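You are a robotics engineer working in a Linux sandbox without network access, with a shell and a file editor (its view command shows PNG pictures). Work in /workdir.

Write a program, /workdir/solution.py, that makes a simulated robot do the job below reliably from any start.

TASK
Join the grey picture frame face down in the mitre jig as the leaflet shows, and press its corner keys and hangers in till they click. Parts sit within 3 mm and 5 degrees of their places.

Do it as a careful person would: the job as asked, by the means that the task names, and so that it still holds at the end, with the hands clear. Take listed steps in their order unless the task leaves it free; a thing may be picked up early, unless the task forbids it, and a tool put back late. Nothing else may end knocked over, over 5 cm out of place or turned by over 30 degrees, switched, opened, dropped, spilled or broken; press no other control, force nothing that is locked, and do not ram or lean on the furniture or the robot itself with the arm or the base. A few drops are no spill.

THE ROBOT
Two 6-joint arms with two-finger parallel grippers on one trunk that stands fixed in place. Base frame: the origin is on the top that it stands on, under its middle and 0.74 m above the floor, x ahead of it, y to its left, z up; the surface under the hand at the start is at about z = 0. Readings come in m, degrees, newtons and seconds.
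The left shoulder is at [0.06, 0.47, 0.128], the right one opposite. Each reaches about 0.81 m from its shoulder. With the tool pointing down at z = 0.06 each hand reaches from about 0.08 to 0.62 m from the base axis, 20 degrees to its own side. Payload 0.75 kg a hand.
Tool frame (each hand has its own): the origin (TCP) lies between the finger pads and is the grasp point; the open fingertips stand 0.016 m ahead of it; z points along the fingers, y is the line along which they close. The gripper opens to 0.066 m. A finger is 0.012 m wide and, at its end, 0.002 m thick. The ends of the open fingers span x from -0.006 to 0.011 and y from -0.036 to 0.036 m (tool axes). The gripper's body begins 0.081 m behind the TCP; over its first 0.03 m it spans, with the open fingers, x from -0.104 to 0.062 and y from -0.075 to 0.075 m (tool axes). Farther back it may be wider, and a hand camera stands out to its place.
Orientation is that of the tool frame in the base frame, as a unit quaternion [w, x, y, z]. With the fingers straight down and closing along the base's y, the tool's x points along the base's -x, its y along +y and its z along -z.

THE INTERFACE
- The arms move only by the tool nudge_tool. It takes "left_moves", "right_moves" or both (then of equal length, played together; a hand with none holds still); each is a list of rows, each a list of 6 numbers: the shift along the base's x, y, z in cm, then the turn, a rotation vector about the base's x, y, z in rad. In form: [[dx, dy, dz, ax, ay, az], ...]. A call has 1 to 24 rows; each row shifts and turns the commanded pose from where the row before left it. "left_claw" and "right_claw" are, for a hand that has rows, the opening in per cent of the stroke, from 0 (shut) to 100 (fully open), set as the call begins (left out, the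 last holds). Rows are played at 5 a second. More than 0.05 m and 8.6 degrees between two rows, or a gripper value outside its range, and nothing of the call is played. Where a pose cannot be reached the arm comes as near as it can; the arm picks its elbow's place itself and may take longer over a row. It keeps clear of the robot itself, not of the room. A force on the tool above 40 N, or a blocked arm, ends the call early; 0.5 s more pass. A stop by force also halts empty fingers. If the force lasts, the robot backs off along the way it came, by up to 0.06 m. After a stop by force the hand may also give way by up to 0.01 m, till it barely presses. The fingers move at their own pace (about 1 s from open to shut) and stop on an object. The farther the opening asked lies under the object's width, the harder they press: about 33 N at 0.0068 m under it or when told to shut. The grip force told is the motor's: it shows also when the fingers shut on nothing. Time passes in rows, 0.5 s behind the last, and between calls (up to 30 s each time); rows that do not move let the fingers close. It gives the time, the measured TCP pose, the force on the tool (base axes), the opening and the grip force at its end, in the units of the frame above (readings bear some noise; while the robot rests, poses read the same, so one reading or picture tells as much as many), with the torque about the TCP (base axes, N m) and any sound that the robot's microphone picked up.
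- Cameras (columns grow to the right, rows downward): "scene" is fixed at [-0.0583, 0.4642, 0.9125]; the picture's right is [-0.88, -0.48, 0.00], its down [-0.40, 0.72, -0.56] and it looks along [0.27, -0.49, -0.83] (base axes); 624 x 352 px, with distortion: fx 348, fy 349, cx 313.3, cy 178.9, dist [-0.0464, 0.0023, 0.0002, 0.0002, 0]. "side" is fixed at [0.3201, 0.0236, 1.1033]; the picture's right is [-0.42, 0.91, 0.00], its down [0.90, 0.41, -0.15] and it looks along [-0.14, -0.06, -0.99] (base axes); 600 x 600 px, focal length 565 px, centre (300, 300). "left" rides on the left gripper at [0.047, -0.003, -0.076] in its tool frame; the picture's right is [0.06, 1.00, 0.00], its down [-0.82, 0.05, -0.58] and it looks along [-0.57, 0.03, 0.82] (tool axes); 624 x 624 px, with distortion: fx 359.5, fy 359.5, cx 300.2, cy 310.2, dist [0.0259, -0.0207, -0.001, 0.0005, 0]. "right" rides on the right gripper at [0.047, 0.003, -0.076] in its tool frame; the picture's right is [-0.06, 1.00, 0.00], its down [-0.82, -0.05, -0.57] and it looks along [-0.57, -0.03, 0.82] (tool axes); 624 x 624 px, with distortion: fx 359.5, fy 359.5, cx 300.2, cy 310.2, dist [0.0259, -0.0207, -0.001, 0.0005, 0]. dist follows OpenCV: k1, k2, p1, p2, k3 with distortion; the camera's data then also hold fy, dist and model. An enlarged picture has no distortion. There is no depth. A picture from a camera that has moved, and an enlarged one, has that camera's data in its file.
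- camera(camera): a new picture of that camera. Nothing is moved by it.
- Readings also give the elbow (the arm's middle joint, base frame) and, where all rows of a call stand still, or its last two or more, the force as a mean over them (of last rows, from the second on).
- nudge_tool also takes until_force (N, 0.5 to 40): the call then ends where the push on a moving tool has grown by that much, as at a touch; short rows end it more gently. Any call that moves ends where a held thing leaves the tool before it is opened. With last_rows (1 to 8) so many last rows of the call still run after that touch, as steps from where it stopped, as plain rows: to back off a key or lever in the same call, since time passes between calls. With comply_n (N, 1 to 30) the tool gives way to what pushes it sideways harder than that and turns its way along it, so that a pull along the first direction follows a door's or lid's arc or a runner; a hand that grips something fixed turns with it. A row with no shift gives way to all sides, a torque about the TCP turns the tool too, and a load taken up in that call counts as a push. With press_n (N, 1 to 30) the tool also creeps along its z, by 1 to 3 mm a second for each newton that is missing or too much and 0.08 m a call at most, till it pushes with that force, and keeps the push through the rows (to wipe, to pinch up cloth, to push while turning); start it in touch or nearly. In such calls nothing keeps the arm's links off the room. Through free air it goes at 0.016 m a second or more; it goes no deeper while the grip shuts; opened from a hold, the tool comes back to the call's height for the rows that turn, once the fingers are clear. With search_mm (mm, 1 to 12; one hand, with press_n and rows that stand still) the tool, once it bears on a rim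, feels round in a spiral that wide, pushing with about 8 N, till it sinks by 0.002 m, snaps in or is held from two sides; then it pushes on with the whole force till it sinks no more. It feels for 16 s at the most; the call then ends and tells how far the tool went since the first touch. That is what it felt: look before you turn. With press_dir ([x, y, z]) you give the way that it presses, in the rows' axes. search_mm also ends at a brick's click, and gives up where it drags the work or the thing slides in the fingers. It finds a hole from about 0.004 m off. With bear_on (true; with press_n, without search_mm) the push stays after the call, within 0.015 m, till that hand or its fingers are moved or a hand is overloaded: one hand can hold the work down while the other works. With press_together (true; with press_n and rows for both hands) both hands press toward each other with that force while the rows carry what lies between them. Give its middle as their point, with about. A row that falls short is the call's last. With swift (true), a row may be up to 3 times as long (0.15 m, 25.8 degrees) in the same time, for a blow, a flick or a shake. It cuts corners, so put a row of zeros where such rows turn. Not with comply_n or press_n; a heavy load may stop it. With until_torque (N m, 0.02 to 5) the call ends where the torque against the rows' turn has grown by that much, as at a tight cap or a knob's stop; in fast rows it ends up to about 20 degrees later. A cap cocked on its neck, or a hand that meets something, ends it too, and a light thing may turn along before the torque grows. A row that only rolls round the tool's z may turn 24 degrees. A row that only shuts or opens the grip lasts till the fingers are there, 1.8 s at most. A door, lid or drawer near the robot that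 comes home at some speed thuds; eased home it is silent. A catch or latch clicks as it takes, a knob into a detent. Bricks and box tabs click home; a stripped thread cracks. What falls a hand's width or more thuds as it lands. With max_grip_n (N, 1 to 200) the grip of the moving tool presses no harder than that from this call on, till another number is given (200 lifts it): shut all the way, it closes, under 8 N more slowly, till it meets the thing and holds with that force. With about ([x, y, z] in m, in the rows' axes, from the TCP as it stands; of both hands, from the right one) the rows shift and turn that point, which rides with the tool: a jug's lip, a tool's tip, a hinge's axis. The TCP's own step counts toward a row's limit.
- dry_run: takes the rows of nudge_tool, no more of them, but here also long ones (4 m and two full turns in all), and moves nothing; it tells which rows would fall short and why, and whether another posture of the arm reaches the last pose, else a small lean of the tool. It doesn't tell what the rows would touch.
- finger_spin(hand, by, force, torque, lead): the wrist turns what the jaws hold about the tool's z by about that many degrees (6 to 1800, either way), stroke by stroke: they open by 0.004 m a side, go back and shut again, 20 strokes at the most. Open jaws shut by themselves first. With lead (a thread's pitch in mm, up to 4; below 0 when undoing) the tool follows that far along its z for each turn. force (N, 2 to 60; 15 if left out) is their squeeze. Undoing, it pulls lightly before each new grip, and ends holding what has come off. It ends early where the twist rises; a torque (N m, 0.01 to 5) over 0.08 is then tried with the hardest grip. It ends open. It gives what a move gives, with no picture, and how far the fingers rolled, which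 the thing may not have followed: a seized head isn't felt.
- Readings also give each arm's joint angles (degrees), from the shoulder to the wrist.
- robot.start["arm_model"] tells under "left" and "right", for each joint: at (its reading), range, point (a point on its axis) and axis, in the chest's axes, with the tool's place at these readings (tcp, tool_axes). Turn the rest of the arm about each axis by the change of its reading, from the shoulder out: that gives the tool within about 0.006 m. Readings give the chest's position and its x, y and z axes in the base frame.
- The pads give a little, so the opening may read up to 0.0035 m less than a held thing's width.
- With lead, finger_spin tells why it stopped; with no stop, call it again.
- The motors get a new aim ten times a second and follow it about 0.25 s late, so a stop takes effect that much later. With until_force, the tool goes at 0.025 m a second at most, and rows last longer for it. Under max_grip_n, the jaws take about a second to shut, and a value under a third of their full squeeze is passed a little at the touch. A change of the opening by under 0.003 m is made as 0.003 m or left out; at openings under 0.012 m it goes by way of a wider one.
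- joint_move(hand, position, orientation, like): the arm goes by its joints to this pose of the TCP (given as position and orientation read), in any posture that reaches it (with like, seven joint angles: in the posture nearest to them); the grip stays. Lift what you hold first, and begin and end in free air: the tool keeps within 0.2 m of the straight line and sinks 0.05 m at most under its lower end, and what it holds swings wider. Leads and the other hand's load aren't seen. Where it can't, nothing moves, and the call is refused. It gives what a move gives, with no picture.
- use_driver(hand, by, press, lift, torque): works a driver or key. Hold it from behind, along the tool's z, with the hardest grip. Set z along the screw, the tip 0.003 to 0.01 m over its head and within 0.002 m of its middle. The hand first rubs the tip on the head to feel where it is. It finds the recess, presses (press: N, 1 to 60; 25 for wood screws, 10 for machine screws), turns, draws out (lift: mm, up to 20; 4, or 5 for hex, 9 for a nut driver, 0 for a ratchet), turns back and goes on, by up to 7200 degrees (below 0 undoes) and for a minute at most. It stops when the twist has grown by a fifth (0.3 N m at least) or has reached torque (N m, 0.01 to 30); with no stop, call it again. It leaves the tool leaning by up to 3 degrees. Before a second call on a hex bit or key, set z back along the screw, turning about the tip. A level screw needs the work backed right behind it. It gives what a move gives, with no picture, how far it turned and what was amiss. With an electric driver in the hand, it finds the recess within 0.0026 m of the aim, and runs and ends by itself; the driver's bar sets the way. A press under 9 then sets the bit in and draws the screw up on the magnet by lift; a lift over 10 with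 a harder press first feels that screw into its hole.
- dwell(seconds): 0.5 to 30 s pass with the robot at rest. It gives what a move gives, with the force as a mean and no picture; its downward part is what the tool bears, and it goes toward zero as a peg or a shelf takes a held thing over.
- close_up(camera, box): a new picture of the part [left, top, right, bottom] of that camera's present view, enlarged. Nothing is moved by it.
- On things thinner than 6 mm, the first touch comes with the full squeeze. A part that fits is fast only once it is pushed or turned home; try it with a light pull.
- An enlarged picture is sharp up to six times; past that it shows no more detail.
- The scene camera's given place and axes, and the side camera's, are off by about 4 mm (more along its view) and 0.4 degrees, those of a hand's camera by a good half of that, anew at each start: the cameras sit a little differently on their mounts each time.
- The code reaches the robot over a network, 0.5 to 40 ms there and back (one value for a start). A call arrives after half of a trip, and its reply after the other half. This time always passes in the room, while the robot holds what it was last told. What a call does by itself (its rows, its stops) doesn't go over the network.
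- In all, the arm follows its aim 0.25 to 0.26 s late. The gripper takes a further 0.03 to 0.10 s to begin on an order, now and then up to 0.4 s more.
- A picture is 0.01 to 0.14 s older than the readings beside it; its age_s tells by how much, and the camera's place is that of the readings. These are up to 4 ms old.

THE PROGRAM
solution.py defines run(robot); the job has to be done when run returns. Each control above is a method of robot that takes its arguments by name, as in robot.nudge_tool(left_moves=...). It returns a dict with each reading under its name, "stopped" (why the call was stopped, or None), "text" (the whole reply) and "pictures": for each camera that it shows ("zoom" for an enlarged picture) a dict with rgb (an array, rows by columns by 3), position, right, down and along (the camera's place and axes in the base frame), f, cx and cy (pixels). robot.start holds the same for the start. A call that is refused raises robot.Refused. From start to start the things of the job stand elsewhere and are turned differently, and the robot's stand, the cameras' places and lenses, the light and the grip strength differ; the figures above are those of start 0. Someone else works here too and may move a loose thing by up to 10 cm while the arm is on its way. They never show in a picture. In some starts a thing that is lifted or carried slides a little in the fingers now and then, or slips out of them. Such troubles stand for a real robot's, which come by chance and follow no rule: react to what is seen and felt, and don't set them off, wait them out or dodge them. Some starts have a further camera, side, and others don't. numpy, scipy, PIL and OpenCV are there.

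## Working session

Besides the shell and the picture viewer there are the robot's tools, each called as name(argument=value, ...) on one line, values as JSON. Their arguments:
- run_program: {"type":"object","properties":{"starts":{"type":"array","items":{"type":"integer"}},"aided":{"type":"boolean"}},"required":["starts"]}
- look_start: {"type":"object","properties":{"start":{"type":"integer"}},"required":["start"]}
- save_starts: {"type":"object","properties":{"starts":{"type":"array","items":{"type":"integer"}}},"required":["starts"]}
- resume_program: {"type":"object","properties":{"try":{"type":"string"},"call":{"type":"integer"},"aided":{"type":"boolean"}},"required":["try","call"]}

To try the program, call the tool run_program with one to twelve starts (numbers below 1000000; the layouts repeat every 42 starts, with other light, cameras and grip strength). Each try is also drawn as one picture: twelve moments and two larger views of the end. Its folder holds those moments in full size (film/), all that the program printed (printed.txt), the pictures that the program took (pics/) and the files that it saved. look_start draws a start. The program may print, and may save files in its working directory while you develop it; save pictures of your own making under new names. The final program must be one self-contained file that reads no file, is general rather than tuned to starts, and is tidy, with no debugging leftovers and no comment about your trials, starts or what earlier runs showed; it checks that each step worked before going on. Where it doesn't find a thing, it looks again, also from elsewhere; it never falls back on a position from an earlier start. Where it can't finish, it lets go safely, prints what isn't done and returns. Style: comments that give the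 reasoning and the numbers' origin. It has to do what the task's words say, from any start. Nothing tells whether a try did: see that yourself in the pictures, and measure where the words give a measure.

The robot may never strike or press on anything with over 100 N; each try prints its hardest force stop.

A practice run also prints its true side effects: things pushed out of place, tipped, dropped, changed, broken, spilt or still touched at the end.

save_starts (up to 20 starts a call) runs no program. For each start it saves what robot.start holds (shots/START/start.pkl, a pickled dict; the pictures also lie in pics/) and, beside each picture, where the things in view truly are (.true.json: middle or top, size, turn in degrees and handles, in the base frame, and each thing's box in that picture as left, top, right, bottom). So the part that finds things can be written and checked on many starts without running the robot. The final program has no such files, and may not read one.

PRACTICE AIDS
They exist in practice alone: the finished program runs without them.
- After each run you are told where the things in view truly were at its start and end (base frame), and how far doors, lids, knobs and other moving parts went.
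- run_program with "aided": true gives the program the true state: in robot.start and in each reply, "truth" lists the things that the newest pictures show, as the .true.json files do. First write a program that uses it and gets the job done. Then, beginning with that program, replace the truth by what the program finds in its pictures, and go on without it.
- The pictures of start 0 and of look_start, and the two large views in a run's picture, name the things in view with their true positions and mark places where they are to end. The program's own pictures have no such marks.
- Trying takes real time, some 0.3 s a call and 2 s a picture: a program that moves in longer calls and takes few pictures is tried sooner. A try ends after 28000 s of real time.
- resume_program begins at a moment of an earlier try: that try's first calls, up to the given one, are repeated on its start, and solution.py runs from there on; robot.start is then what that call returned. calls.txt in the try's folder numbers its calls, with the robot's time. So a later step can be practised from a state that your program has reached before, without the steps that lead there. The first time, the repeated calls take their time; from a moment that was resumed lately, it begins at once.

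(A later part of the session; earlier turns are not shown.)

```bash
cd /workdir; cat src/80_job.py
```

```text
# ----------------------------------------------------------------------------- the job

class Seat:
    """Where a part belongs: its poses in the jig's frame (two if it fits either way round)."""

    def __init__(self, name, kind, shape, places, pins=()):
        self.name, self.kind, self.shape, self.places = name, kind, shape, places
        self.pins = np.reshape(pins, (-1, 3)) * MM
        self.part = None


# Tolerances for settling a frame: along its x, y, z in mm, and about them in degrees.
ROUGH, FINE, GUIDED = np.array([(1.5, 1.5, 3, 1.5, 1.5, 1.2), (0.6, 0.6, 1.8, 1, 1, 0.8), (1.5, 1.5, 1.5, 2, 2, 1.5)])


class Job:
    # Points to look at, for the left arm; the right arm takes their mirror images.
    SURVEY = (0.29, 0), (0.36, 0.17), (0.22, 0.25), (0.33, 0.38)
    PATIENCE = 110  # looks without progress before giving up; a part takes about ten

    def __init__(self, robot):
        self.bench = Bench(robot)
        self.parked, self.cameras, self.failed = set(), [], []
        # The leaflet's steps in their order: four mouldings, then the keys, then the hangers.
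        corners = ("near right", -1, -1), ("far right", 1, -1), ("far left", 1, 1), ("near left", -1, 1)
        self.steps = [
            *([Seat(name, LENGTHS, shape, [place])] for name, shape, place in MOULDINGS),
            [Seat(name + " corner key", KEYS, KEY, [placed(86 * a, 116 * b, 34, 90 * k)], KEY_PINS)
             for k, (name, a, b) in enumerate(corners)],
            [Seat(name + " hanger", HANGERS, HANGER, [placed(x, y, 34, yaw + turn) for turn in (0, 180)], HANGER_PINS)
             for name, x, y, yaw in (("far", 79, 0, 90), ("left", 0, 109, 0))]]

    # ------------------------------------------------------------------------- looking around

    def park(self, arm):
        if arm not in self.parked:
            arm.travel(pose((0.27, 0.5 * np.sign(arm.chain.shoulder[1]), 0.2), DOWN), self.bench.relief())
            self.parked.add(arm)

    def go(self, arm, hand, opening=None):
        """Travels with one arm, once the other is out of the way."""
        for other in self.bench.arms:
            if other is not arm:
                self.park(other)
        self.parked.discard(arm)
        arm.travel(hand, self.bench.relief(), opening)

    def face(self, point, distance=0.34, arms=None):
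        """Brings the better placed arm to where it sees the point, from a side not tried lately."""
        relief = self.bench.relief()
        (hand, cost), arm = min(((arm.viewpoint(point, distance, relief, self.cameras[-8:]), arm)
                                 for arm in arms or self.bench.arms), key=lambda way: way[0][1])
        if not np.isfinite(cost):
            raise Trouble("no camera can be brought over that place")
        self.go(arm, hand, STROKE)
        self.cameras.append(arm.camera())
        return arm

    def survey(self):
        """Finds the jig, the boards, the leaflet and the parts, and measures the arms against them."""
        bench, views = self.bench, []
        for arm in bench.arms:
            pictures, own = [], []
            for x, y in self.SURVEY:
                self.face(np.array([x, y * np.sign(arm.chain.shoulder[1]), 0]), arms=[arm])
                pictures.append(bench.picture(arm))
                own.append(arm.view(pictures[-1]))
            arm.table = table_tones(own)
            arm.find_fingers(pictures)
            for view in own:
                view.table = arm.table
                bench.calibrate(view)
                bench.find_landmarks(view)
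            views += own
        # The first corrections were large, so the pictures are gone through again from nearer the truth.
        bench.calibration.forget()
        for view in views:
            bench.calibrate(view)
        bench.find_leaflet(views)
        for view in views:
            bench.track(view)
            debug(bench, view)  #DBG
        for x, y in itertools.product((0.3, 0.22), (0.05, -0.25, 0.3, -0.1, -0.4, 0.45)):
            if len(bench.landmarks) < 3:
                bench.look(self.face(np.array([x, y, 0]), 0.4))
        if not bench.jig:
            raise Trouble("the jig can't be found")

    def loose(self, shape):
        return [part for part in self.bench.parts if part.shape is shape and part.anchor is None]

    def find(self, kind, shape):
        """The loose parts of a shape. It first follows up what was glimpsed, so that the neighbours are
        known too, and searches the whole table if there is none."""
        bench = self.bench
        sweep = [np.array([x, y, 0]) for y in np.arange(-0.45, 0.46, 0.15) for x in (0.2, 0.38)]
        for _ in range(2 * len(sweep)):
            known = [part for part in bench.parts if part.kind is kind]
            hints = [hint for hint in bench.hints if hint.kind is kind and len(known) < (2 if kind is HANGERS else 4)
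                     and min(norm(hint.middle - arm.chain.shoulder) for arm in bench.arms) < 0.62
                     and all(part.shape.distance(apply(inv(part.T), hint.middle)) > 10 * MM for part in known)]
            if hints:
                point = max(hints, key=lambda hint: hint.fit.quality).middle
                bench.hints = [hint for hint in bench.hints if hint.kind is not kind or norm(hint.middle - point) > 0.03]
            elif self.loose(shape):
                break
            else:
                point = max(sweep, key=lambda p: min(norm((p - camera[:3, 3])[:2]) for camera in self.cameras[-14:])
                            + 0.2 * p[1] * (1 if kind is LENGTHS else -1))
                sweep = [p for p in sweep if p is not point] or sweep
            say('  hunt', kind.name, point / MM, len(hints))  #DBG
            bench.look(self.face(point, 0.34 if kind is LENGTHS else 0.28))
        if not self.loose(shape):
            raise Trouble(f"no {kind.name} that is needed can be found")
        return self.loose(shape)

    # ------------------------------------------------------------------------- where the parts belong

    def goal(self, seat, near):
        """The seat's pose that is nearest to near; a fitting's is set by the holes as they were last seen."""
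        T = min((self.bench.jig.T @ place for place in seat.places), key=lambda T: angle(inv(T) @ near))
        holes = [apply(part.T, part.shape.holes) for part in self.bench.parts]
        if len(seat.pins) and holes:
            pins, holes = apply(T, seat.pins), np.vstack(holes)
            if len(holes):
                holes = holes[norm(holes - pins[:, None]).argmin(1)]
                if norm(holes - pins).max() < 4 * MM:
                    turn = np.cross(unit(pins[1] - pins[0]), unit(holes[1] - holes[0]))[2]
                    T = pose(holes.mean(0), about(Z, turn)) @ pose(-pins.mean(0)) @ T
        return T

    def offset(self, seat, T):
        """How far (mm) a part at T is to the side of its seat and above it, and how far (degrees) turned."""
        goal = self.goal(seat, T)
        away = (apply(T, seat.shape.middle) - apply(goal, seat.shape.middle)) / MM
        return norm(away[:2]), away[2], angle(inv(goal) @ T) / DEG

    def sits(self, seat, T):
        """Whether a moulding lies in its place, or a fitting has both pins at least started in their holes."""
        aside, above, turn = self.offset(seat, T)
        if seat.kind is LENGTHS:
            return aside < 3 and abs(above) < 3 and turn < 4
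        # On top of the moulding it would stand 8.7 mm high; a key that is started may still lean.
        return aside < (5 if above < 3.5 else 3) and above < (7 if seat.kind is KEYS else 5.5) and turn < 16

    def occupant(self, seat):
        return seat.part if seat.part in self.bench.parts and seat.part.anchor is not None else None

    def anchor(self, part):
        """Notes whether a part that has just been seen from close by sits in one of the seats."""
        part.anchor = None
        for seat in itertools.chain(*self.steps):
            if seat.shape is part.shape and self.sits(seat, part.T):
                seat.part, part.anchor = part, inv(self.bench.jig.T) @ part.T
                if seat.kind is LENGTHS:
                    part.anchor = seat.places[0]
        return part.anchor is not None

    def unfinished(self):
        """The seats that are still open, step by step."""
        steps = [[seat for seat in step if not (self.occupant(seat) and (seat.part.home or seat.kind is LENGTHS))]
                 for step in self.steps]
        return [step for step in steps if step]

    # ------------------------------------------------------------------------- handling

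    def watch(self, arm, part):
        """Looks, and makes sure that the part is where the hand is going."""
        view = self.bench.look(arm)
        if part.view is not view:
            if part in self.bench.parts:
                self.bench.forget(part)
            raise Trouble(f"the {part.kind.name} is not where it was")

    def pick(self, part, route):
        bench, chosen = self.bench, None
        for _ in range(3):
            cost, choice = route.start(part, self.failed, chosen)
            say('  pick', part.kind.name, part.middle / MM, 'cost %.1f' % cost, *choice)  #DBG
            if not np.isfinite(cost):
                bench.forget(part)
                raise Trouble(f"no hand can take the {part.kind.name} as it lies")
            if choice == chosen:
                break
            chosen = choice
            arm, grasp, opening = bench.arms[choice[0]], route.grasps[choice[1]], route.width + (WIDE, NARROW)[choice[2]]
            self.go(arm, shifted(part.T @ grasp, 40 * MM * Z), opening)
            self.watch(arm, part)
            if self.anchor(part):
                return None
        self.failed.append(part.T @ grasp)
        arm.settle(HAND, shifted(part.T @ grasp, 18 * MM * Z), ROUGH)
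        self.watch(arm, part)
        way = difference(shifted(part.T @ grasp, 18 * MM * Z), arm.hand())
        if norm(way[:3]) > 12 * MM or norm(way[3:]) > 15 * DEG:
            raise Trouble(f"the {part.kind.name} does not lie as it seemed")
        error = arm.settle(HAND, part.T @ grasp, ROUGH * [1, 0.7, 0.4, 1, 1, 1], 4)
        if norm(error[:3]) > 3:
            raise Trouble(f"the fingers don't get down beside the {part.kind.name}")
        arm.grip(0)
        say('  gripped %.1f' % (arm.opening / MM))  #DBG
        # The pads give, so the opening may read 3.5 mm under the width.
        if not -4.5 * MM < arm.opening - route.width < 2 * MM:
            arm.grip(opening)
            raise Trouble(f"the fingers did not close on the {part.kind.name}")
        self.failed.pop()
        bench.parts.remove(part)
        # The jaws centre the part and square it up; otherwise it stays as it lay.
        part.T, arm.load = inv(grasp @ motion(difference(arm.hand(), part.T @ grasp) * [1, 0, 1, 0, 1, 0])), part
        arm.lift(25 * MM)
        self.check(arm)
        return arm

    def check(self, arm):
        """Looks at the part in the fingers."""
        if arm.opening < GRASPS[arm.load.kind][0] - 5 * MM:
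            raise Trouble(f"the {arm.load.kind.name} has slipped out")
        self.bench.look(arm)

    def release(self, arm):
        part, arm.load = arm.load, None
        part.T = arm.hand() @ part.T
        part.cov = level_doubt(part.shape, part.T, (2, 2) if part.kind is LENGTHS else (3, 12))
        self.bench.parts.append(part)
        arm.grip(GRASPS[part.kind][0] + NARROW + 2 * MM)
        arm.lift(35 * MM)
        return part

    def inspect(self, arm, part):
        """Looks at a part that has just been let go of."""
        self.watch(arm, part)
        self.anchor(part)
        say('  released', part.anchor is not None, part.middle / MM)  #DBG

    def confirm(self, arm, seat, part, firm=False):
        """Looks at a fitting that has been pushed. After a click it has only to be seen there; one that
        had clicked unnoticed stays silent, but then it lies flat after the full force."""
        part.anchor, part.cov = None, level_doubt(part.shape, part.T, (2, 5))
        view = self.bench.look(arm)
        goal = self.goal(seat, part.T)
        home = Thing(part.kind, part.shape, goal)
        home.anchor = inv(self.bench.jig.T) @ goal
        others, self.bench.parts = self.bench.parts, [p for p in self.bench.parts if p.kind is not part.kind
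                                                      or norm(p.middle - home.middle) > p.shape.radius]
        home.fit = self.bench.measure(view, home, level_doubt(home.shape, goal, ((1.2, 1.2, 0.6), 1)))
        aside, above, turn = self.offset(seat, view.pose @ home.fit.T)
        say('  confirm', seat.name, arm.clicked, firm, '%.2f/%.2f' % (home.fit.score, home.fit.match), np.array([aside, above, turn]), part.view is view, np.array(self.offset(seat, part.T)), '%.2f' % part.fit.score)  #DBG
        if home.fit.score > 0.35 if arm.clicked else firm and home.fit.score > 0.6 and above < 1:
            home.home, home.view, seat.part = True, view, home
            self.bench.parts.append(home)
            return
        self.bench.parts = others
        if part.view is not view or not self.anchor(part):
            if part in others and part.view is not view:
                self.bench.forget(part)
            raise Trouble(f"the {seat.name} is not in its holes")

    def lower(self, arm, T, height, tolerance, tries=8, learn=0.5):
        """Settles the part's middle at so many mm over where it is at T."""
        middle = pose(arm.load.shape.middle, T[:3, :3].T @ about(Z, np.arctan2(T[1, 0], T[0, 0])))
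        return arm.settle(arm.load.T @ middle, shifted(T @ middle, height * MM * Z), tolerance, tries, learn)

    def put_down(self, arm, T):
        self.lower(arm, T, 10, 2 * ROUGH)
        self.lower(arm, T, -0.5, GUIDED, 2, 0)
        self.inspect(arm, self.release(arm))

    def lay(self, arm, seat, T):
        """Lays a moulding in the jig. A short one comes down a little outside of its place, so that it
        passes the mitres of the long ones; the stops' chamfers then lead it in."""
        outward = -T[:3, 1] * MM * (seat.shape.radius < 0.1)
        self.lower(arm, shifted(T, 2.5 * outward), 23, ROUGH * 0.7)
        self.check(arm)
        self.lower(arm, shifted(T, 2.5 * outward), 16, ROUGH * 0.6, 4)
        self.lower(arm, T, 8, GUIDED, 1, 0)
        self.lower(arm, T, -1.5, GUIDED, 2, 0)
        self.check(arm)
        say('  laid', np.array(self.offset(seat, arm.hand() @ arm.load.T)))  #DBG
        # Under 8 mm it is past the chamfers, and slides down by itself once it is let go.
        aside, above, turn = self.offset(seat, arm.hand() @ arm.load.T)
        if aside > 3 or above > 7 or turn > 5:
            raise Trouble(f"the {seat.name} does not go down in the jig")
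        self.inspect(arm, self.release(arm))

    def insert(self, arm, seat, T):
        """Brings a fitting's pins over their holes by eye, and feels them in. One that is started but
        hasn't clicked is left for the fingertips: lifting it would draw the mouldings up."""
        for across in 0, 1, -1:
            T = self.goal(seat, T)
            self.lower(arm, T, 12, FINE * 1.5)
            self.check(arm)
            T = self.goal(seat, T) @ placed(0, across * (seat.kind is HANGERS), 0)
            self.lower(arm, T, 10.5, FINE, 5)
            arm.clicked = False
            if seat.kind is KEYS:
                self.lower(arm, T, 6, GUIDED, 1, 0)
            # The spiral would only roll a hanger in the fingers, so its pins have to go in by aim.
            if seat.kind is KEYS or self.lower(arm, T, 3, GUIDED * 0.8, 2, 0)[2] > -2 or across < 0:
                arm.seek()
            self.check(arm)
            say('  inserted', np.array(self.offset(seat, arm.hand() @ arm.load.T)))  #DBG
            if arm.clicked or self.sits(seat, arm.hand() @ arm.load.T):
                return self.confirm(arm, seat, self.release(arm))
            arm.lift(8 * MM)
            self.check(arm)
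        raise Trouble(f"the {seat.name} does not find its holes")

    def press(self, seat):
        bench, part = self.bench, self.occupant(seat)
        opening, presses = PRESSES[seat.kind]
        cost = effort(bench, bench.relief(but=part), self.goal(seat, part.T) @ presses, opening)
        side, index = np.unravel_index(cost.argmin(), cost.shape)
        arm = bench.arms[side]
        say('  press', seat.name, arm.side, index, '%.1f' % cost.min())  #DBG
        self.go(arm, shifted(self.goal(seat, part.T) @ presses[index], 30 * MM * Z), opening)
        bench.look(arm)
        above = max(self.offset(seat, part.T)[1], 3)
        arm.settle(HAND, shifted(self.goal(seat, part.T) @ presses[index], (above + 2) * MM * Z), ROUGH * 0.6)
        firm = arm.press()
        arm.lift(30 * MM)
        self.confirm(arm, seat, part, firm)
        if not seat.part.home:
            raise Trouble(f"the {seat.name} did not click")

    def advance(self, seats):
        """Takes the step one move further: presses a fitting that is started, or moves a part on."""
        bench, kind, shape = self.bench, seats[0].kind, seats[0].shape
        arm = next((arm for arm in bench.arms if arm.load), None)
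        missed = next((part for part in bench.parts if part.missed), None)
        if missed and not arm:
            bench.look(self.face(missed.middle, 0.26))
            say('  recheck', missed.kind.name, missed.missed)  #DBG
            return missed.missed and bench.forget(missed)
        started = [seat for seat in seats if self.occupant(seat)]
        if started and not arm:
            return self.press(started[0])
        if arm and arm.load.shape is not shape:
            kind, shape, seats = arm.load.kind, arm.load.shape, []
        parts = [] if arm else self.find(kind, shape)
        goals = [(seat, bench.jig.T @ place) for seat in seats if seat not in started for place in seat.places]
        route = Route(bench, kind, shape, [T for _, T in goals])
        if not arm:
            arm = self.pick(min(parts, key=lambda part: route.start(part, self.failed)[0]), route)
            if not arm:
                return None
            route.relief = bench.relief()
        index, T = route.end(arm)
        say('  to', 'rest' if index is None else goals[index][0].name, T[:3, 3] / MM, rotvec(T) / DEG, 'hand z', (T @ inv(arm.load.T))[:3, 2], 'x %.1f' % (T @ inv(arm.load.T))[2, 0])  #DBG
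        self.go(arm, shifted(T, (32 if kind is LENGTHS else 24) * MM * Z) @ inv(arm.load.T))
        self.check(arm)
        if index is None:
            self.put_down(arm, T)
        elif kind is LENGTHS:
            self.lay(arm, *goals[index])
        else:
            self.insert(arm, *goals[index])

    def recover(self):
        """Notes what has slipped out of the fingers, and gets the hands up into free air."""
        for arm in self.bench.arms:
            if arm.load and arm.opening < GRASPS[arm.load.kind][0] - 5 * MM:
                arm.load.T = arm.hand() @ arm.load.T
                arm.load.T[2, 3] = 20 * MM
                self.bench.hints.append(arm.load)
                arm.load = None
            if arm.hand()[2, 3] < 55 * MM:
                arm.lift(25 * MM)

    def attempt(self, action, *arguments):
        try:
            action(*arguments)
            return True
        except (Trouble, self.bench.robot.Refused) as trouble:
            print("Setback:", trouble)
            say('TROUBLE', trouble)  #DBG
            return False

    def work(self):
        """Goes on for as long as the number of open seats falls every so often."""
        if not any(self.attempt(self.survey) or not self.attempt(self.recover) for _ in range(2)) or not self.bench.jig:
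            return
        fewest, limit = np.inf, np.inf
        while (steps := self.unfinished()) and self.bench.looks <= limit:
            if sum(map(len, steps)) < fewest:
                fewest, limit = sum(map(len, steps)), self.bench.looks + self.PATIENCE
            stage(self)  #DBG
            if not self.attempt(self.advance, steps[0]):
                limit -= 4
                self.attempt(self.recover)

    def set_aside(self, arm):
        route = Route(self.bench, arm.load.kind, arm.load.shape, [])
        T = route.end(arm)[1]
        self.go(arm, shifted(T, 32 * MM * Z) @ inv(arm.load.T))
        self.put_down(arm, T)

    def finish(self):
        """Lets go of what is still held, takes the hands clear, and tells what isn't done."""
        for arm in self.bench.arms:
            if arm.load:
                self.attempt(self.set_aside, arm)
        for arm in self.bench.arms:
            self.attempt(self.park, arm) or self.attempt(self.park, arm)
        left = [seat.name for step in self.unfinished() for seat in step]
        print("Not done: " + ", ".join(left) if left else "The frame is joined; all keys and hangers are in.")


def run(robot):
    job = Job(robot)
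    job.work()
    job.finish()
```

```bash
cd /workdir; cat src/50_arm.py src/70_planning.py
```

```text
# ----------------------------------------------------------------------------- moving an arm

# The hand pointing straight down, with its camera towards the robot.
DOWN = np.diag([-1.0, 1.0, -1.0])
HAND = np.eye(4)


class Arm:
    """One arm. Friction leaves each joint a dead band, which every move takes up beforehand."""

    # How far the shoulder, the elbow and two wrist joints hang under their aims for each m of leverage,
    # fitted to where long moves end.
    DROOP = np.array([2.9, 1.0, 4.0, 4.0]) * DEG
    SUBSETS = np.array(list(itertools.product((1, 0), repeat=6))[:-1])

    def __init__(self, robot, side, calibration):
        self.robot, self.side, self.calibration = robot, side, calibration
        self.chain = calibration.chains[side]
        self.tips = inv(MOUNTS[side]) @ TIP  # the hand's frame in the camera's
        self.slack = np.zeros(6)  # how far each joint's aim lies beyond where it stands
        self.load = None  # the part in the fingers
        self.table = None  # the table top's tones in this arm's camera
        self.clicked = self.short = False  # whether a click was heard, and whether a row fell short
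        self.blocked = []  # postures that the robot could not take without meeting itself
        self.read(robot.start)

    def read(self, reply):
        w, *axis = reply[self.side + "_orientation"]
        tool = pose(reply[self.side + "_position"], Rotation.from_quat([*axis, w]).as_matrix())
        self.q = self.chain.joints(tool, least=2)
        if abs(abs(reply[self.side + "_joint angles"][3]) - self.q[2] / DEG) > 4: say('  ELBOW', reply[self.side + "_joint angles"], self.q / DEG)  #DBG
        self.opening = reply[self.side + "_opening"]
        self.force = np.array(reply[self.side + "_contact_force"])

    def camera(self, q=None):
        return self.calibration.camera(self.side, self.q if q is None else q)

    def hand(self, q=None):
        return self.camera(q) @ self.tips

    def joints(self, hand):
        return self.calibration.joints(self.side, hand @ inv(self.tips))

    def view(self, picture):
        """The picture as a view from where the arm now stands, with the fingers blanked out."""
        view = View(picture)
        view.arm, view.q, view.pose, view.table = self, self.q, self.camera(), self.table
        view.valid[view.silhouette([solid * MM for solid in fingers(self.opening)], self.tips, 5)] = 0
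        return view

    def find_fingers(self, pictures):
        """Measures where the open fingers stand in front of the camera.

        Taking each pixel's brightest over several pictures leaves them dark on a light ground."""
        view = View(dict(pictures[0], rgb=np.max([picture["rgb"] for picture in pictures], axis=0)))
        wedges = Shape(fingers(self.opening)[::2], 1)
        view.valid *= view.silhouette([wedges.points[wedges.points[:, 2] > -32 * MM]], self.tips, 15)
        dark = np.clip((self.table[0] - 0.5 - view.tones[..., 0]) * 2, 0, 1)
        fit = fit_edges(view, wedges, self.tips, spread(3, 0.3, inv(self.tips)), mask=cv2.GaussianBlur(dark, (0, 0), 1))
        say('    fingers', self.side, '%.2f' % fit.score, difference(fit.T, self.tips) / np.r_[[MM] * 3, [DEG] * 3])  #DBG
        self.tips = fit.T

    def jacobian(self, local):
        """The change of the frame local (given in the hand's frame) for a turn of each joint."""
        now = self.hand() @ local
        return np.array([difference(T @ local, now) for T in self.hand(self.q + 1e-5 * np.eye(6))]).T / 1e-5

    def band(self, q):
        """Half of each joint's dead band, measured by small moves; the shoulder's grows with its load."""
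        return np.array([0.19, 0.55 + 1.3 * self.chain.leverage(q)[0], 0.3, 0.14, 0.2, 0.16]) * DEG

    def strain(self, q):
        return self.chain.strain(q) + sum(8 * np.exp(-(norm(q - other) / (25 * DEG)) ** 2) for other in self.blocked)

    def play(self, aims, opening=None):
        """Plays the joint aims as rows, then two still rows, in which the joints creep to rest."""
        rows, aims = [], np.array(aims)
        poses = self.chain.forward(aims - self.chain.leverage(aims) * self.DROOP @ np.eye(6)[1:5])
        for A, B in zip(poses, poses[1:]):
            row = np.r_[100 * (B - A)[:3, 3], rotvec(B[:3, :3] @ A[:3, :3].T)]
            count = 1 + int(max(norm(row[:3]) / 4.5, norm(row[3:]) / (8 * DEG)))
            rows += [(row / count).tolist()] * count
        rows += [[0.0] * 6] * 2
        claw = {} if opening is None else {self.side + "_claw": float(np.clip(100 * opening / STROKE, 0, 100))}
        for first in range(0, len(rows), 24):
            stopped = self.nudge(rows[first:first + 24], **claw)
            if stopped:
                raise Trouble(f"the {self.side} arm was {stopped}")

    def nudge(self, rows, **options):
        reply = self.robot.nudge_tool(**{self.side + "_moves": rows}, **options)
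        self.read(reply)
        self.clicked |= any(sound in str(reply.get("heard")) for sound in ("snap", "click"))
        self.short |= "out of reach" in reply["text"]
        hear(reply)  #DBG
        if reply["stopped"]:
            self.slack = np.zeros(6)
        return reply["stopped"]

    def drive(self, path, opening=None, learn=0.5):
        """Takes the joints along a path, each with the lead that gets it over its dead band.

        The share learn of the miss is put down to a shift of the bands, which is given; the rest is chance."""
        start, band = self.q, self.band(path[-1])
        aims, lead = [start + self.slack], np.clip(self.slack, -band, band)
        for last, goal in zip([start, *path], path):
            lead = np.where(abs(goal - last) > 0.01 * DEG, np.sign(goal - last) * band, lead)
            aims.append(goal + lead)
        self.short = False
        self.play(aims, opening)
        # Where a row falls short, the aim stays behind with the hand.
        shift = max(learn, self.short) * (path[-1] - self.q)
        self.slack = aims[-1] - self.q - shift
        if self.short: say('  SHORT', (self.hand(path[-1]) - self.hand())[:3, 3] / MM, self.q / DEG)  #DBG
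        if self.short and norm((self.hand(path[-1]) - self.hand())[:3, 3]) > 7 * MM:
            self.blocked.append(path[-1])
            raise Trouble(f"the {self.side} arm can't reach that pose")
        return shift

    def grip(self, opening):
        start = self.q
        self.play([start], opening)
        for _ in range(4):
            before = self.opening
            self.play([start])
            if abs(self.opening - before) < 0.2 * MM:
                break
        self.slack = self.slack + start - self.q

    def settle(self, local, goal, tolerance, tries=8, learn=0.5):
        """Brings the frame local (in the hand's frame) to goal, within six tolerances (mm, degrees).

        Each aim is some 0.4 mm and 0.1 degrees off by chance, which a joint left in its dead band doesn't
        follow, so each step uses the joints that promise the least error. If the aim runs 8 mm (10 N)
        ahead of the hand, something is in the way and the push is taken back. Gives the error left."""
        scale, pushed = np.r_[[MM] * 3, [DEG] * 3], np.zeros(6)
        for attempt in range(tries + 1):
            error = difference(goal, self.hand() @ local) / scale
            J = self.jacobian(local) / scale[:, None]
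            say('      settle', attempt, error, '%.1f' % norm(J[:3] @ pushed), self.force)  #DBG
            if norm(J[:3] @ pushed) > 8:
                self.slack = self.slack + pushed
                self.drive([self.q], learn=0)
                break
            if (abs(error) < tolerance).all() or attempt == tries:
                break
            chance = np.c_[np.linalg.inv(self.jacobian(HAND)) * scale * np.repeat([0.4, 0.1], 3), 0.12 * np.diag(self.band(self.q))]
            J, wanted = J / np.c_[tolerance] * self.SUBSETS[:, None], error / tolerance
            steps = np.linalg.pinv(J) @ wanted * self.SUBSETS
            cost = norm((J @ steps[..., None])[..., 0] - wanted) ** 2 + ((J @ chance) ** 2).sum((1, 2))
            step = steps[cost.argmin()] if norm(error[:3]) < 12 else self.joints(goal @ inv(local)) - self.q
            pushed += self.drive([self.q + step], learn=learn)
        return error

    def lift(self, height):
        steps = np.linspace(0, height, 2 + int(height / (10 * MM)))[1:]
        self.drive(self.chain.within(self.joints(shifted(self.hand(), np.outer(steps, Z)))))

    def seek(self):
        """Feels in a 4 mm spiral for the holes under the part that is held, then pushes it in with 22 N,
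        which with the joints' friction stays short of the stop at 40 N."""
        start = self.hand()  #DBG
        self.nudge([[0.0] * 6] * 4, press_n=22, search_mm=4, press_dir=[0, 0, -1])
        self.slack = np.zeros(6)
        say('  seek', (self.hand() - start)[:3, 3] / MM, self.force, self.clicked)  #DBG

    def press(self):
        """Pushes straight down till it has clicked and lies firm, or with 35 N: a push fit takes up to 25 N
        and the joints' friction the rest. The soft arm adds 1 to 3 N for each mm that its aim goes lower.

        Tells whether the full force was reached."""
        self.clicked, start = False, self.hand()
        self.drive([self.joints(shifted(start, -3 * MM * Z))], learn=0)
        aim = self.q + self.slack
        down = self.joints(shifted(self.hand(), -3 * MM * Z)) - self.joints(self.hand())
        try:
            while self.force[2] < (20 if self.clicked else 35) and (start - self.hand())[2, 3] < 16 * MM:
                self.play([aim, aim := aim + down])
                say('      press', (self.hand() - start)[:3, 3] / MM, self.force, self.clicked)  #DBG
                if norm(aim - self.q) > 20 * norm(down):
                    break
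        except Trouble:
            return True
        firm = self.force[2] >= 35
        self.play([aim, self.q])
        self.slack = np.zeros(6)
        return firm

    def points(self, opening):
        """Points all over the hand and what it holds."""
        held = [apply(self.load.T, self.load.shape.corners), apply(self.load.T, self.load.shape.points[::4])] \
            if self.load else []
        return np.vstack([*hand_points(opening), *held])

    def crowding(self, points):
        """A cost for each set of the hand's points near the camera pole or the arm's own turret. The robot
        stops them some 15 mm from the one's axis and 85 mm from the other's."""
        turret = (points - self.chain.shoulder) * [1, 1, 0] + np.maximum(points - self.chain.shoulder, 0) * Z
        room = np.minimum(norm(points[..., :2]) - 15 * MM, norm(turret) - 85 * MM).min(-1)
        return np.clip(8 - room / (2.5 * MM), 0, 20)

    def travel(self, goal, relief, opening=None):
        """Straight up, over the relief with 20 mm to spare, and straight down to the hand pose goal."""
        end = self.joints(goal)
        way = self.hand(np.linspace(self.q, end, 30))
        length = norm(np.diff(way[:, :3, 3], axis=0)).sum()
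        turn = sum(angle(inv(A) @ B) for A, B in zip(way, way[1:]))
        way = self.hand(np.linspace(self.q, end, 2 + int(max(length / (30 * MM), turn / (6.5 * DEG)))))
        points = np.vstack([self.points(self.opening), *hand_points(opening or self.opening)])
        heights, raised = way[:, 2, 3], way
        for _ in range(3):  # the joints' limits bend a raised path, which may then have to go higher still
            heights = heights - np.minimum(relief.clearance(raised, points, 20) - 20 * MM, 0)
            heights = np.minimum(np.maximum.accumulate(heights), np.maximum.accumulate(heights[::-1])[::-1])
            path = self.chain.within(self.joints(shifted(way, np.outer(heights - way[:, 2, 3], Z))))
            raised = self.hand(path)
        rise, fall = heights[0] - way[0, 2, 3], heights[-1] - way[-1, 2, 3]
        if rise > MM:
            self.lift(rise)
        self.drive(path[1:], opening, 0.8)
        if fall > MM:
            steps = np.linspace(fall, 0, 2 + int(fall / (15 * MM)))[1:]
            self.drive(self.chain.within(self.joints(shifted(goal, np.outer(steps, Z)))))

    def viewpoint(self, point, distance, relief, avoid=()):
        """A hand pose that shows point between the open fingers, from as near overhead as is easy.

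        It keeps away from the camera poses in avoid. Gives its cost too."""
        outward = unit((point - self.chain.shoulder) * [1, 1, 0])
        R = (about(np.cross(outward, Z), np.radians([0, 15, 30, 45]))[:, None, None]
             @ about(Z, np.radians(np.arange(0, 360, 20)))[:, None]
             @ about(Y, np.radians([-10, 5, 20])) @ DOWN).reshape(-1, 3, 3)
        sight = unit(self.tips[:3, 3] - 0.01 * Y)
        hands = pose(point - R @ apply(inv(self.tips), sight * distance), R)
        q = self.joints(hands)
        slant = np.arccos(-(R @ self.tips[:3, :3].T @ sight)[:, 2])
        cost = self.strain(q) + (slant / (25 * DEG)) ** 2 + 0.15 * norm(q - self.q) + 0.1 * q[:, 5] ** 2
        points = self.points(STROKE)
        cost += np.where(relief.clearance(hands, points, 20) < 20 * MM, np.inf, self.crowding(apply(hands, points)))
        for camera in avoid:
            other = camera @ self.tips
            apart = norm((hands - other)[:, :3, 3]) / 0.1 + norm((hands - other)[:, :3, 1])
            cost += 2 * np.exp(-apart ** 2)
        return hands[np.argmin(cost)], cost.min()


# ----------------------------------------------------------------------------- choosing grasps

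def holds(places, leans):
    """Hand poses at places whose y is the line of closing: leaning about that line, either way round."""
    return np.array([place @ pose(rotation=about(Y, lean * DEG) @ about(Z, turn) @ DOWN)
                     for place in places for lean in leans for turn in (0, np.pi)])


# For each kind: the width between the jaws, and the hand's poses in the part's frame.
# A moulding is taken low enough to catch the lip of its rebate, a key across either arm, and a
# hanger by its ends: one that lies on its side comes upright as the hand leans the other way.
GRASPS = {LENGTHS: (28 * MM, holds([placed(x, 0, -13) for x in (0, -20, 20, -50, 50)], range(-30, 31, 15))),
          KEYS: (14 * MM, holds([placed(28, 7, 3.5), placed(7, 28, 3.5, 90)], range(-30, 31, 15))),
          HANGERS: (42 * MM, holds([placed(0, 0, 4.6, 90)], range(0, 360, 5)))}
# A fitting is pressed with a fingertip over each pin: the opening for that, and the hand's poses.
PRESSES = {KEYS: (33.5 * MM, holds([placed(19.5, 19.5, 9, 45)], range(-20, 21, 10))),
           HANGERS: (30.5 * MM, holds([placed(0, 0, 8.3, 90)], range(-20, 21, 10)))}
# How much wider than the part the jaws open: by choice, and where there is little room.
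WIDE, NARROW = 16 * MM, 8 * MM


def effort(bench, relief, hands, opening, strict=True):
    """For each arm and hand pose, a cost for leaning, for a strained posture and for little room.

    Plans are made within strict limits, so that they still work out if the grip is a little off."""
    slant = np.arccos(np.clip(-hands[:, 2, 2], -1, 1))
    cost = np.full((len(bench.arms), len(hands)), np.inf)
    upright = slant < (56 if strict else 70) * DEG
    cost[:, upright] = [2 * arm.strain(arm.joints(hands[upright])) for arm in bench.arms]
    cost += (slant / (35 * DEG)) ** 2
    tips, rest = hand_points(opening)
    possible = np.flatnonzero(np.isfinite(cost).any(0))
    for index in np.array_split(possible, 1 + len(possible) // 2000):
        # A fingertip that may brush something is a poor choice, but sometimes the only one.
        for margin, penalty in (6, 0.6), (2, 3), (0, 12):
            cost[:, index] += penalty * np.clip(-relief.clearance(hands[index], tips, margin) / (2 * MM), 0, 1)
        # Level with the leaflet and behind it stand low things that have nothing to do with the job.
        points = apply(hands[index], rest)
        below = np.maximum(relief.under(points, 8), 25 * MM * (points[..., 0] > bench.fixed[-1][1][0, 3]))
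        room = (points[..., 2] - below).min(-1)
        cost[:, index] += [arm.crowding(points[:, ::2]) for arm in bench.arms]
        cost[:, index] += np.where(room > (4 if strict else 0) * MM, (8 * MM / np.maximum(room, 3 * MM)) ** 2, np.inf)
    return cost


def resting_places(bench, relief, shape, attitudes):
    """Level, free places round the jig where a part can be put down to be taken anew."""
    spots = apply(bench.jig.T, np.multiply(box(range(-160, 81, 40), range(-340, 341, 40), [0]), MM))
    for R, yaw in itertools.product(attitudes, range(0, 360, 30)):
        corners = (shape.corners - shape.middle) @ R.T
        x, y = (np.linspace(-half, half, 2 + int(half / (4 * MM))) for half in abs(corners).max(0)[:2] + 10 * MM)
        heights = relief.under(spots[:, None] + np.array(box(x, y, [0])) @ about(Z, yaw * DEG).T, 4)
        level = np.ptp(heights, axis=1) < 0.5 * MM
        R = about(Z, yaw * DEG) @ R
        yield from pose(spots[level] + np.outer(heights[level, 0] - corners[:, 2].min(), Z) - R @ shape.middle, R)


class Route:
    """The easiest way for a part to one of the goals: directly, or put down in between for another
    grasp or for the other arm."""

    RELAY = 4  # the cost of one more pick and place

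    def __init__(self, bench, kind, shape, goals):
        self.bench, (self.width, self.grasps) = bench, GRASPS[kind]
        self.relief = bench.relief()
        rests = about(X, np.radians([90, -90])) if kind is HANGERS else kind.attitudes[:1]
        self.goals, self.places = len(goals), np.array([*goals, *resting_places(bench, self.relief, shape, rests)])
        table = effort(bench, self.relief, (self.places[:, None] @ self.grasps).reshape(-1, 4, 4), self.width + NARROW)
        table = table.reshape(len(bench.arms), len(self.places), -1)
        # The pins of a hanger are best seen from the side, with the camera leaning down.
        table[:, :len(goals)] += (kind is HANGERS) * np.interp(self.grasps[:, 2, 0], (-0.3, 0, 0.2), (0, 1, 3.5))
        table[:, len(goals):] += norm(self.places[len(goals):, :2, 3] - bench.jig.T[:2, 3])[:, None] / 0.4
        # A long part held off its middle swings.
        self.hold = (kind is LENGTHS) * (self.grasps[:, 0, 3] / (35 * MM)) ** 2
        self.left = np.where(np.arange(len(self.places)) < len(goals), 0, np.inf)
        for _ in range(4):
            self.onward = (table + self.left[:, None]).min(1) + self.hold
            self.left = np.minimum(self.left, (table + self.onward[:, None]).min((0, 2)) + self.RELAY)

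    def start(self, part, failed, chosen=None):
        """The cost of the whole way, and the numbers of the arm, the grasp and the opening to begin with.

        It shuns hand poses that have failed, and stays with what was chosen unless that is clearly worse."""
        relief = self.bench.relief(but=part)
        # A part that seems sunk in the table has been measured too low.
        sunk = np.clip(-relief.clearance(part.T, part.body, -4), 0, 3 * MM)
        hands = shifted(part.T, sunk * Z) @ self.grasps
        cost = np.stack([effort(self.bench, relief, hands, self.width + room) + self.onward + extra
                         for room, extra in ((WIDE, 0), (NARROW, 1.2))], -1)
        for hand in failed:
            cost += 5 * np.exp(-(norm((hands - hand)[:, :3, 3]) / 0.015) ** 2
                               - (norm((hands - hand)[:, :3, 0]) / 0.4) ** 2)[:, None]
        if chosen:
            cost[chosen] -= 1
        return cost.min(), np.unravel_index(cost.argmin(), cost.shape)

    def end(self, arm):
        """Where the part goes, held as it now is: the goal's number (or None) and the pose.

        If it can't be put down in any of the planned ways, it is put down as it hangs from an upright hand."""
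        bench, side, load = self.bench, self.bench.arms.index(arm), arm.load
        hanging = np.array(list(resting_places(bench, self.relief, load.shape, [DOWN @ load.T[:3, :3]])))
        places = np.array([*self.places, *hanging])
        cost = effort(bench, self.relief, places @ inv(load.T), self.width + NARROW, strict=False)[side]
        cost += np.r_[np.minimum(self.left, 30), np.full(len(hanging), 40)] + norm(places[:, :2, 3] - bench.jig.T[:2, 3]) / 0.4
        cost[:self.goals] -= 3  # in case of doubt, it gets on with the job
        if not np.isfinite(cost.min()):
            raise Trouble(f"there is no place for the {load.kind.name} as it is held")
        return cost.argmin() if cost.argmin() < self.goals else None, places[cost.argmin()]
```

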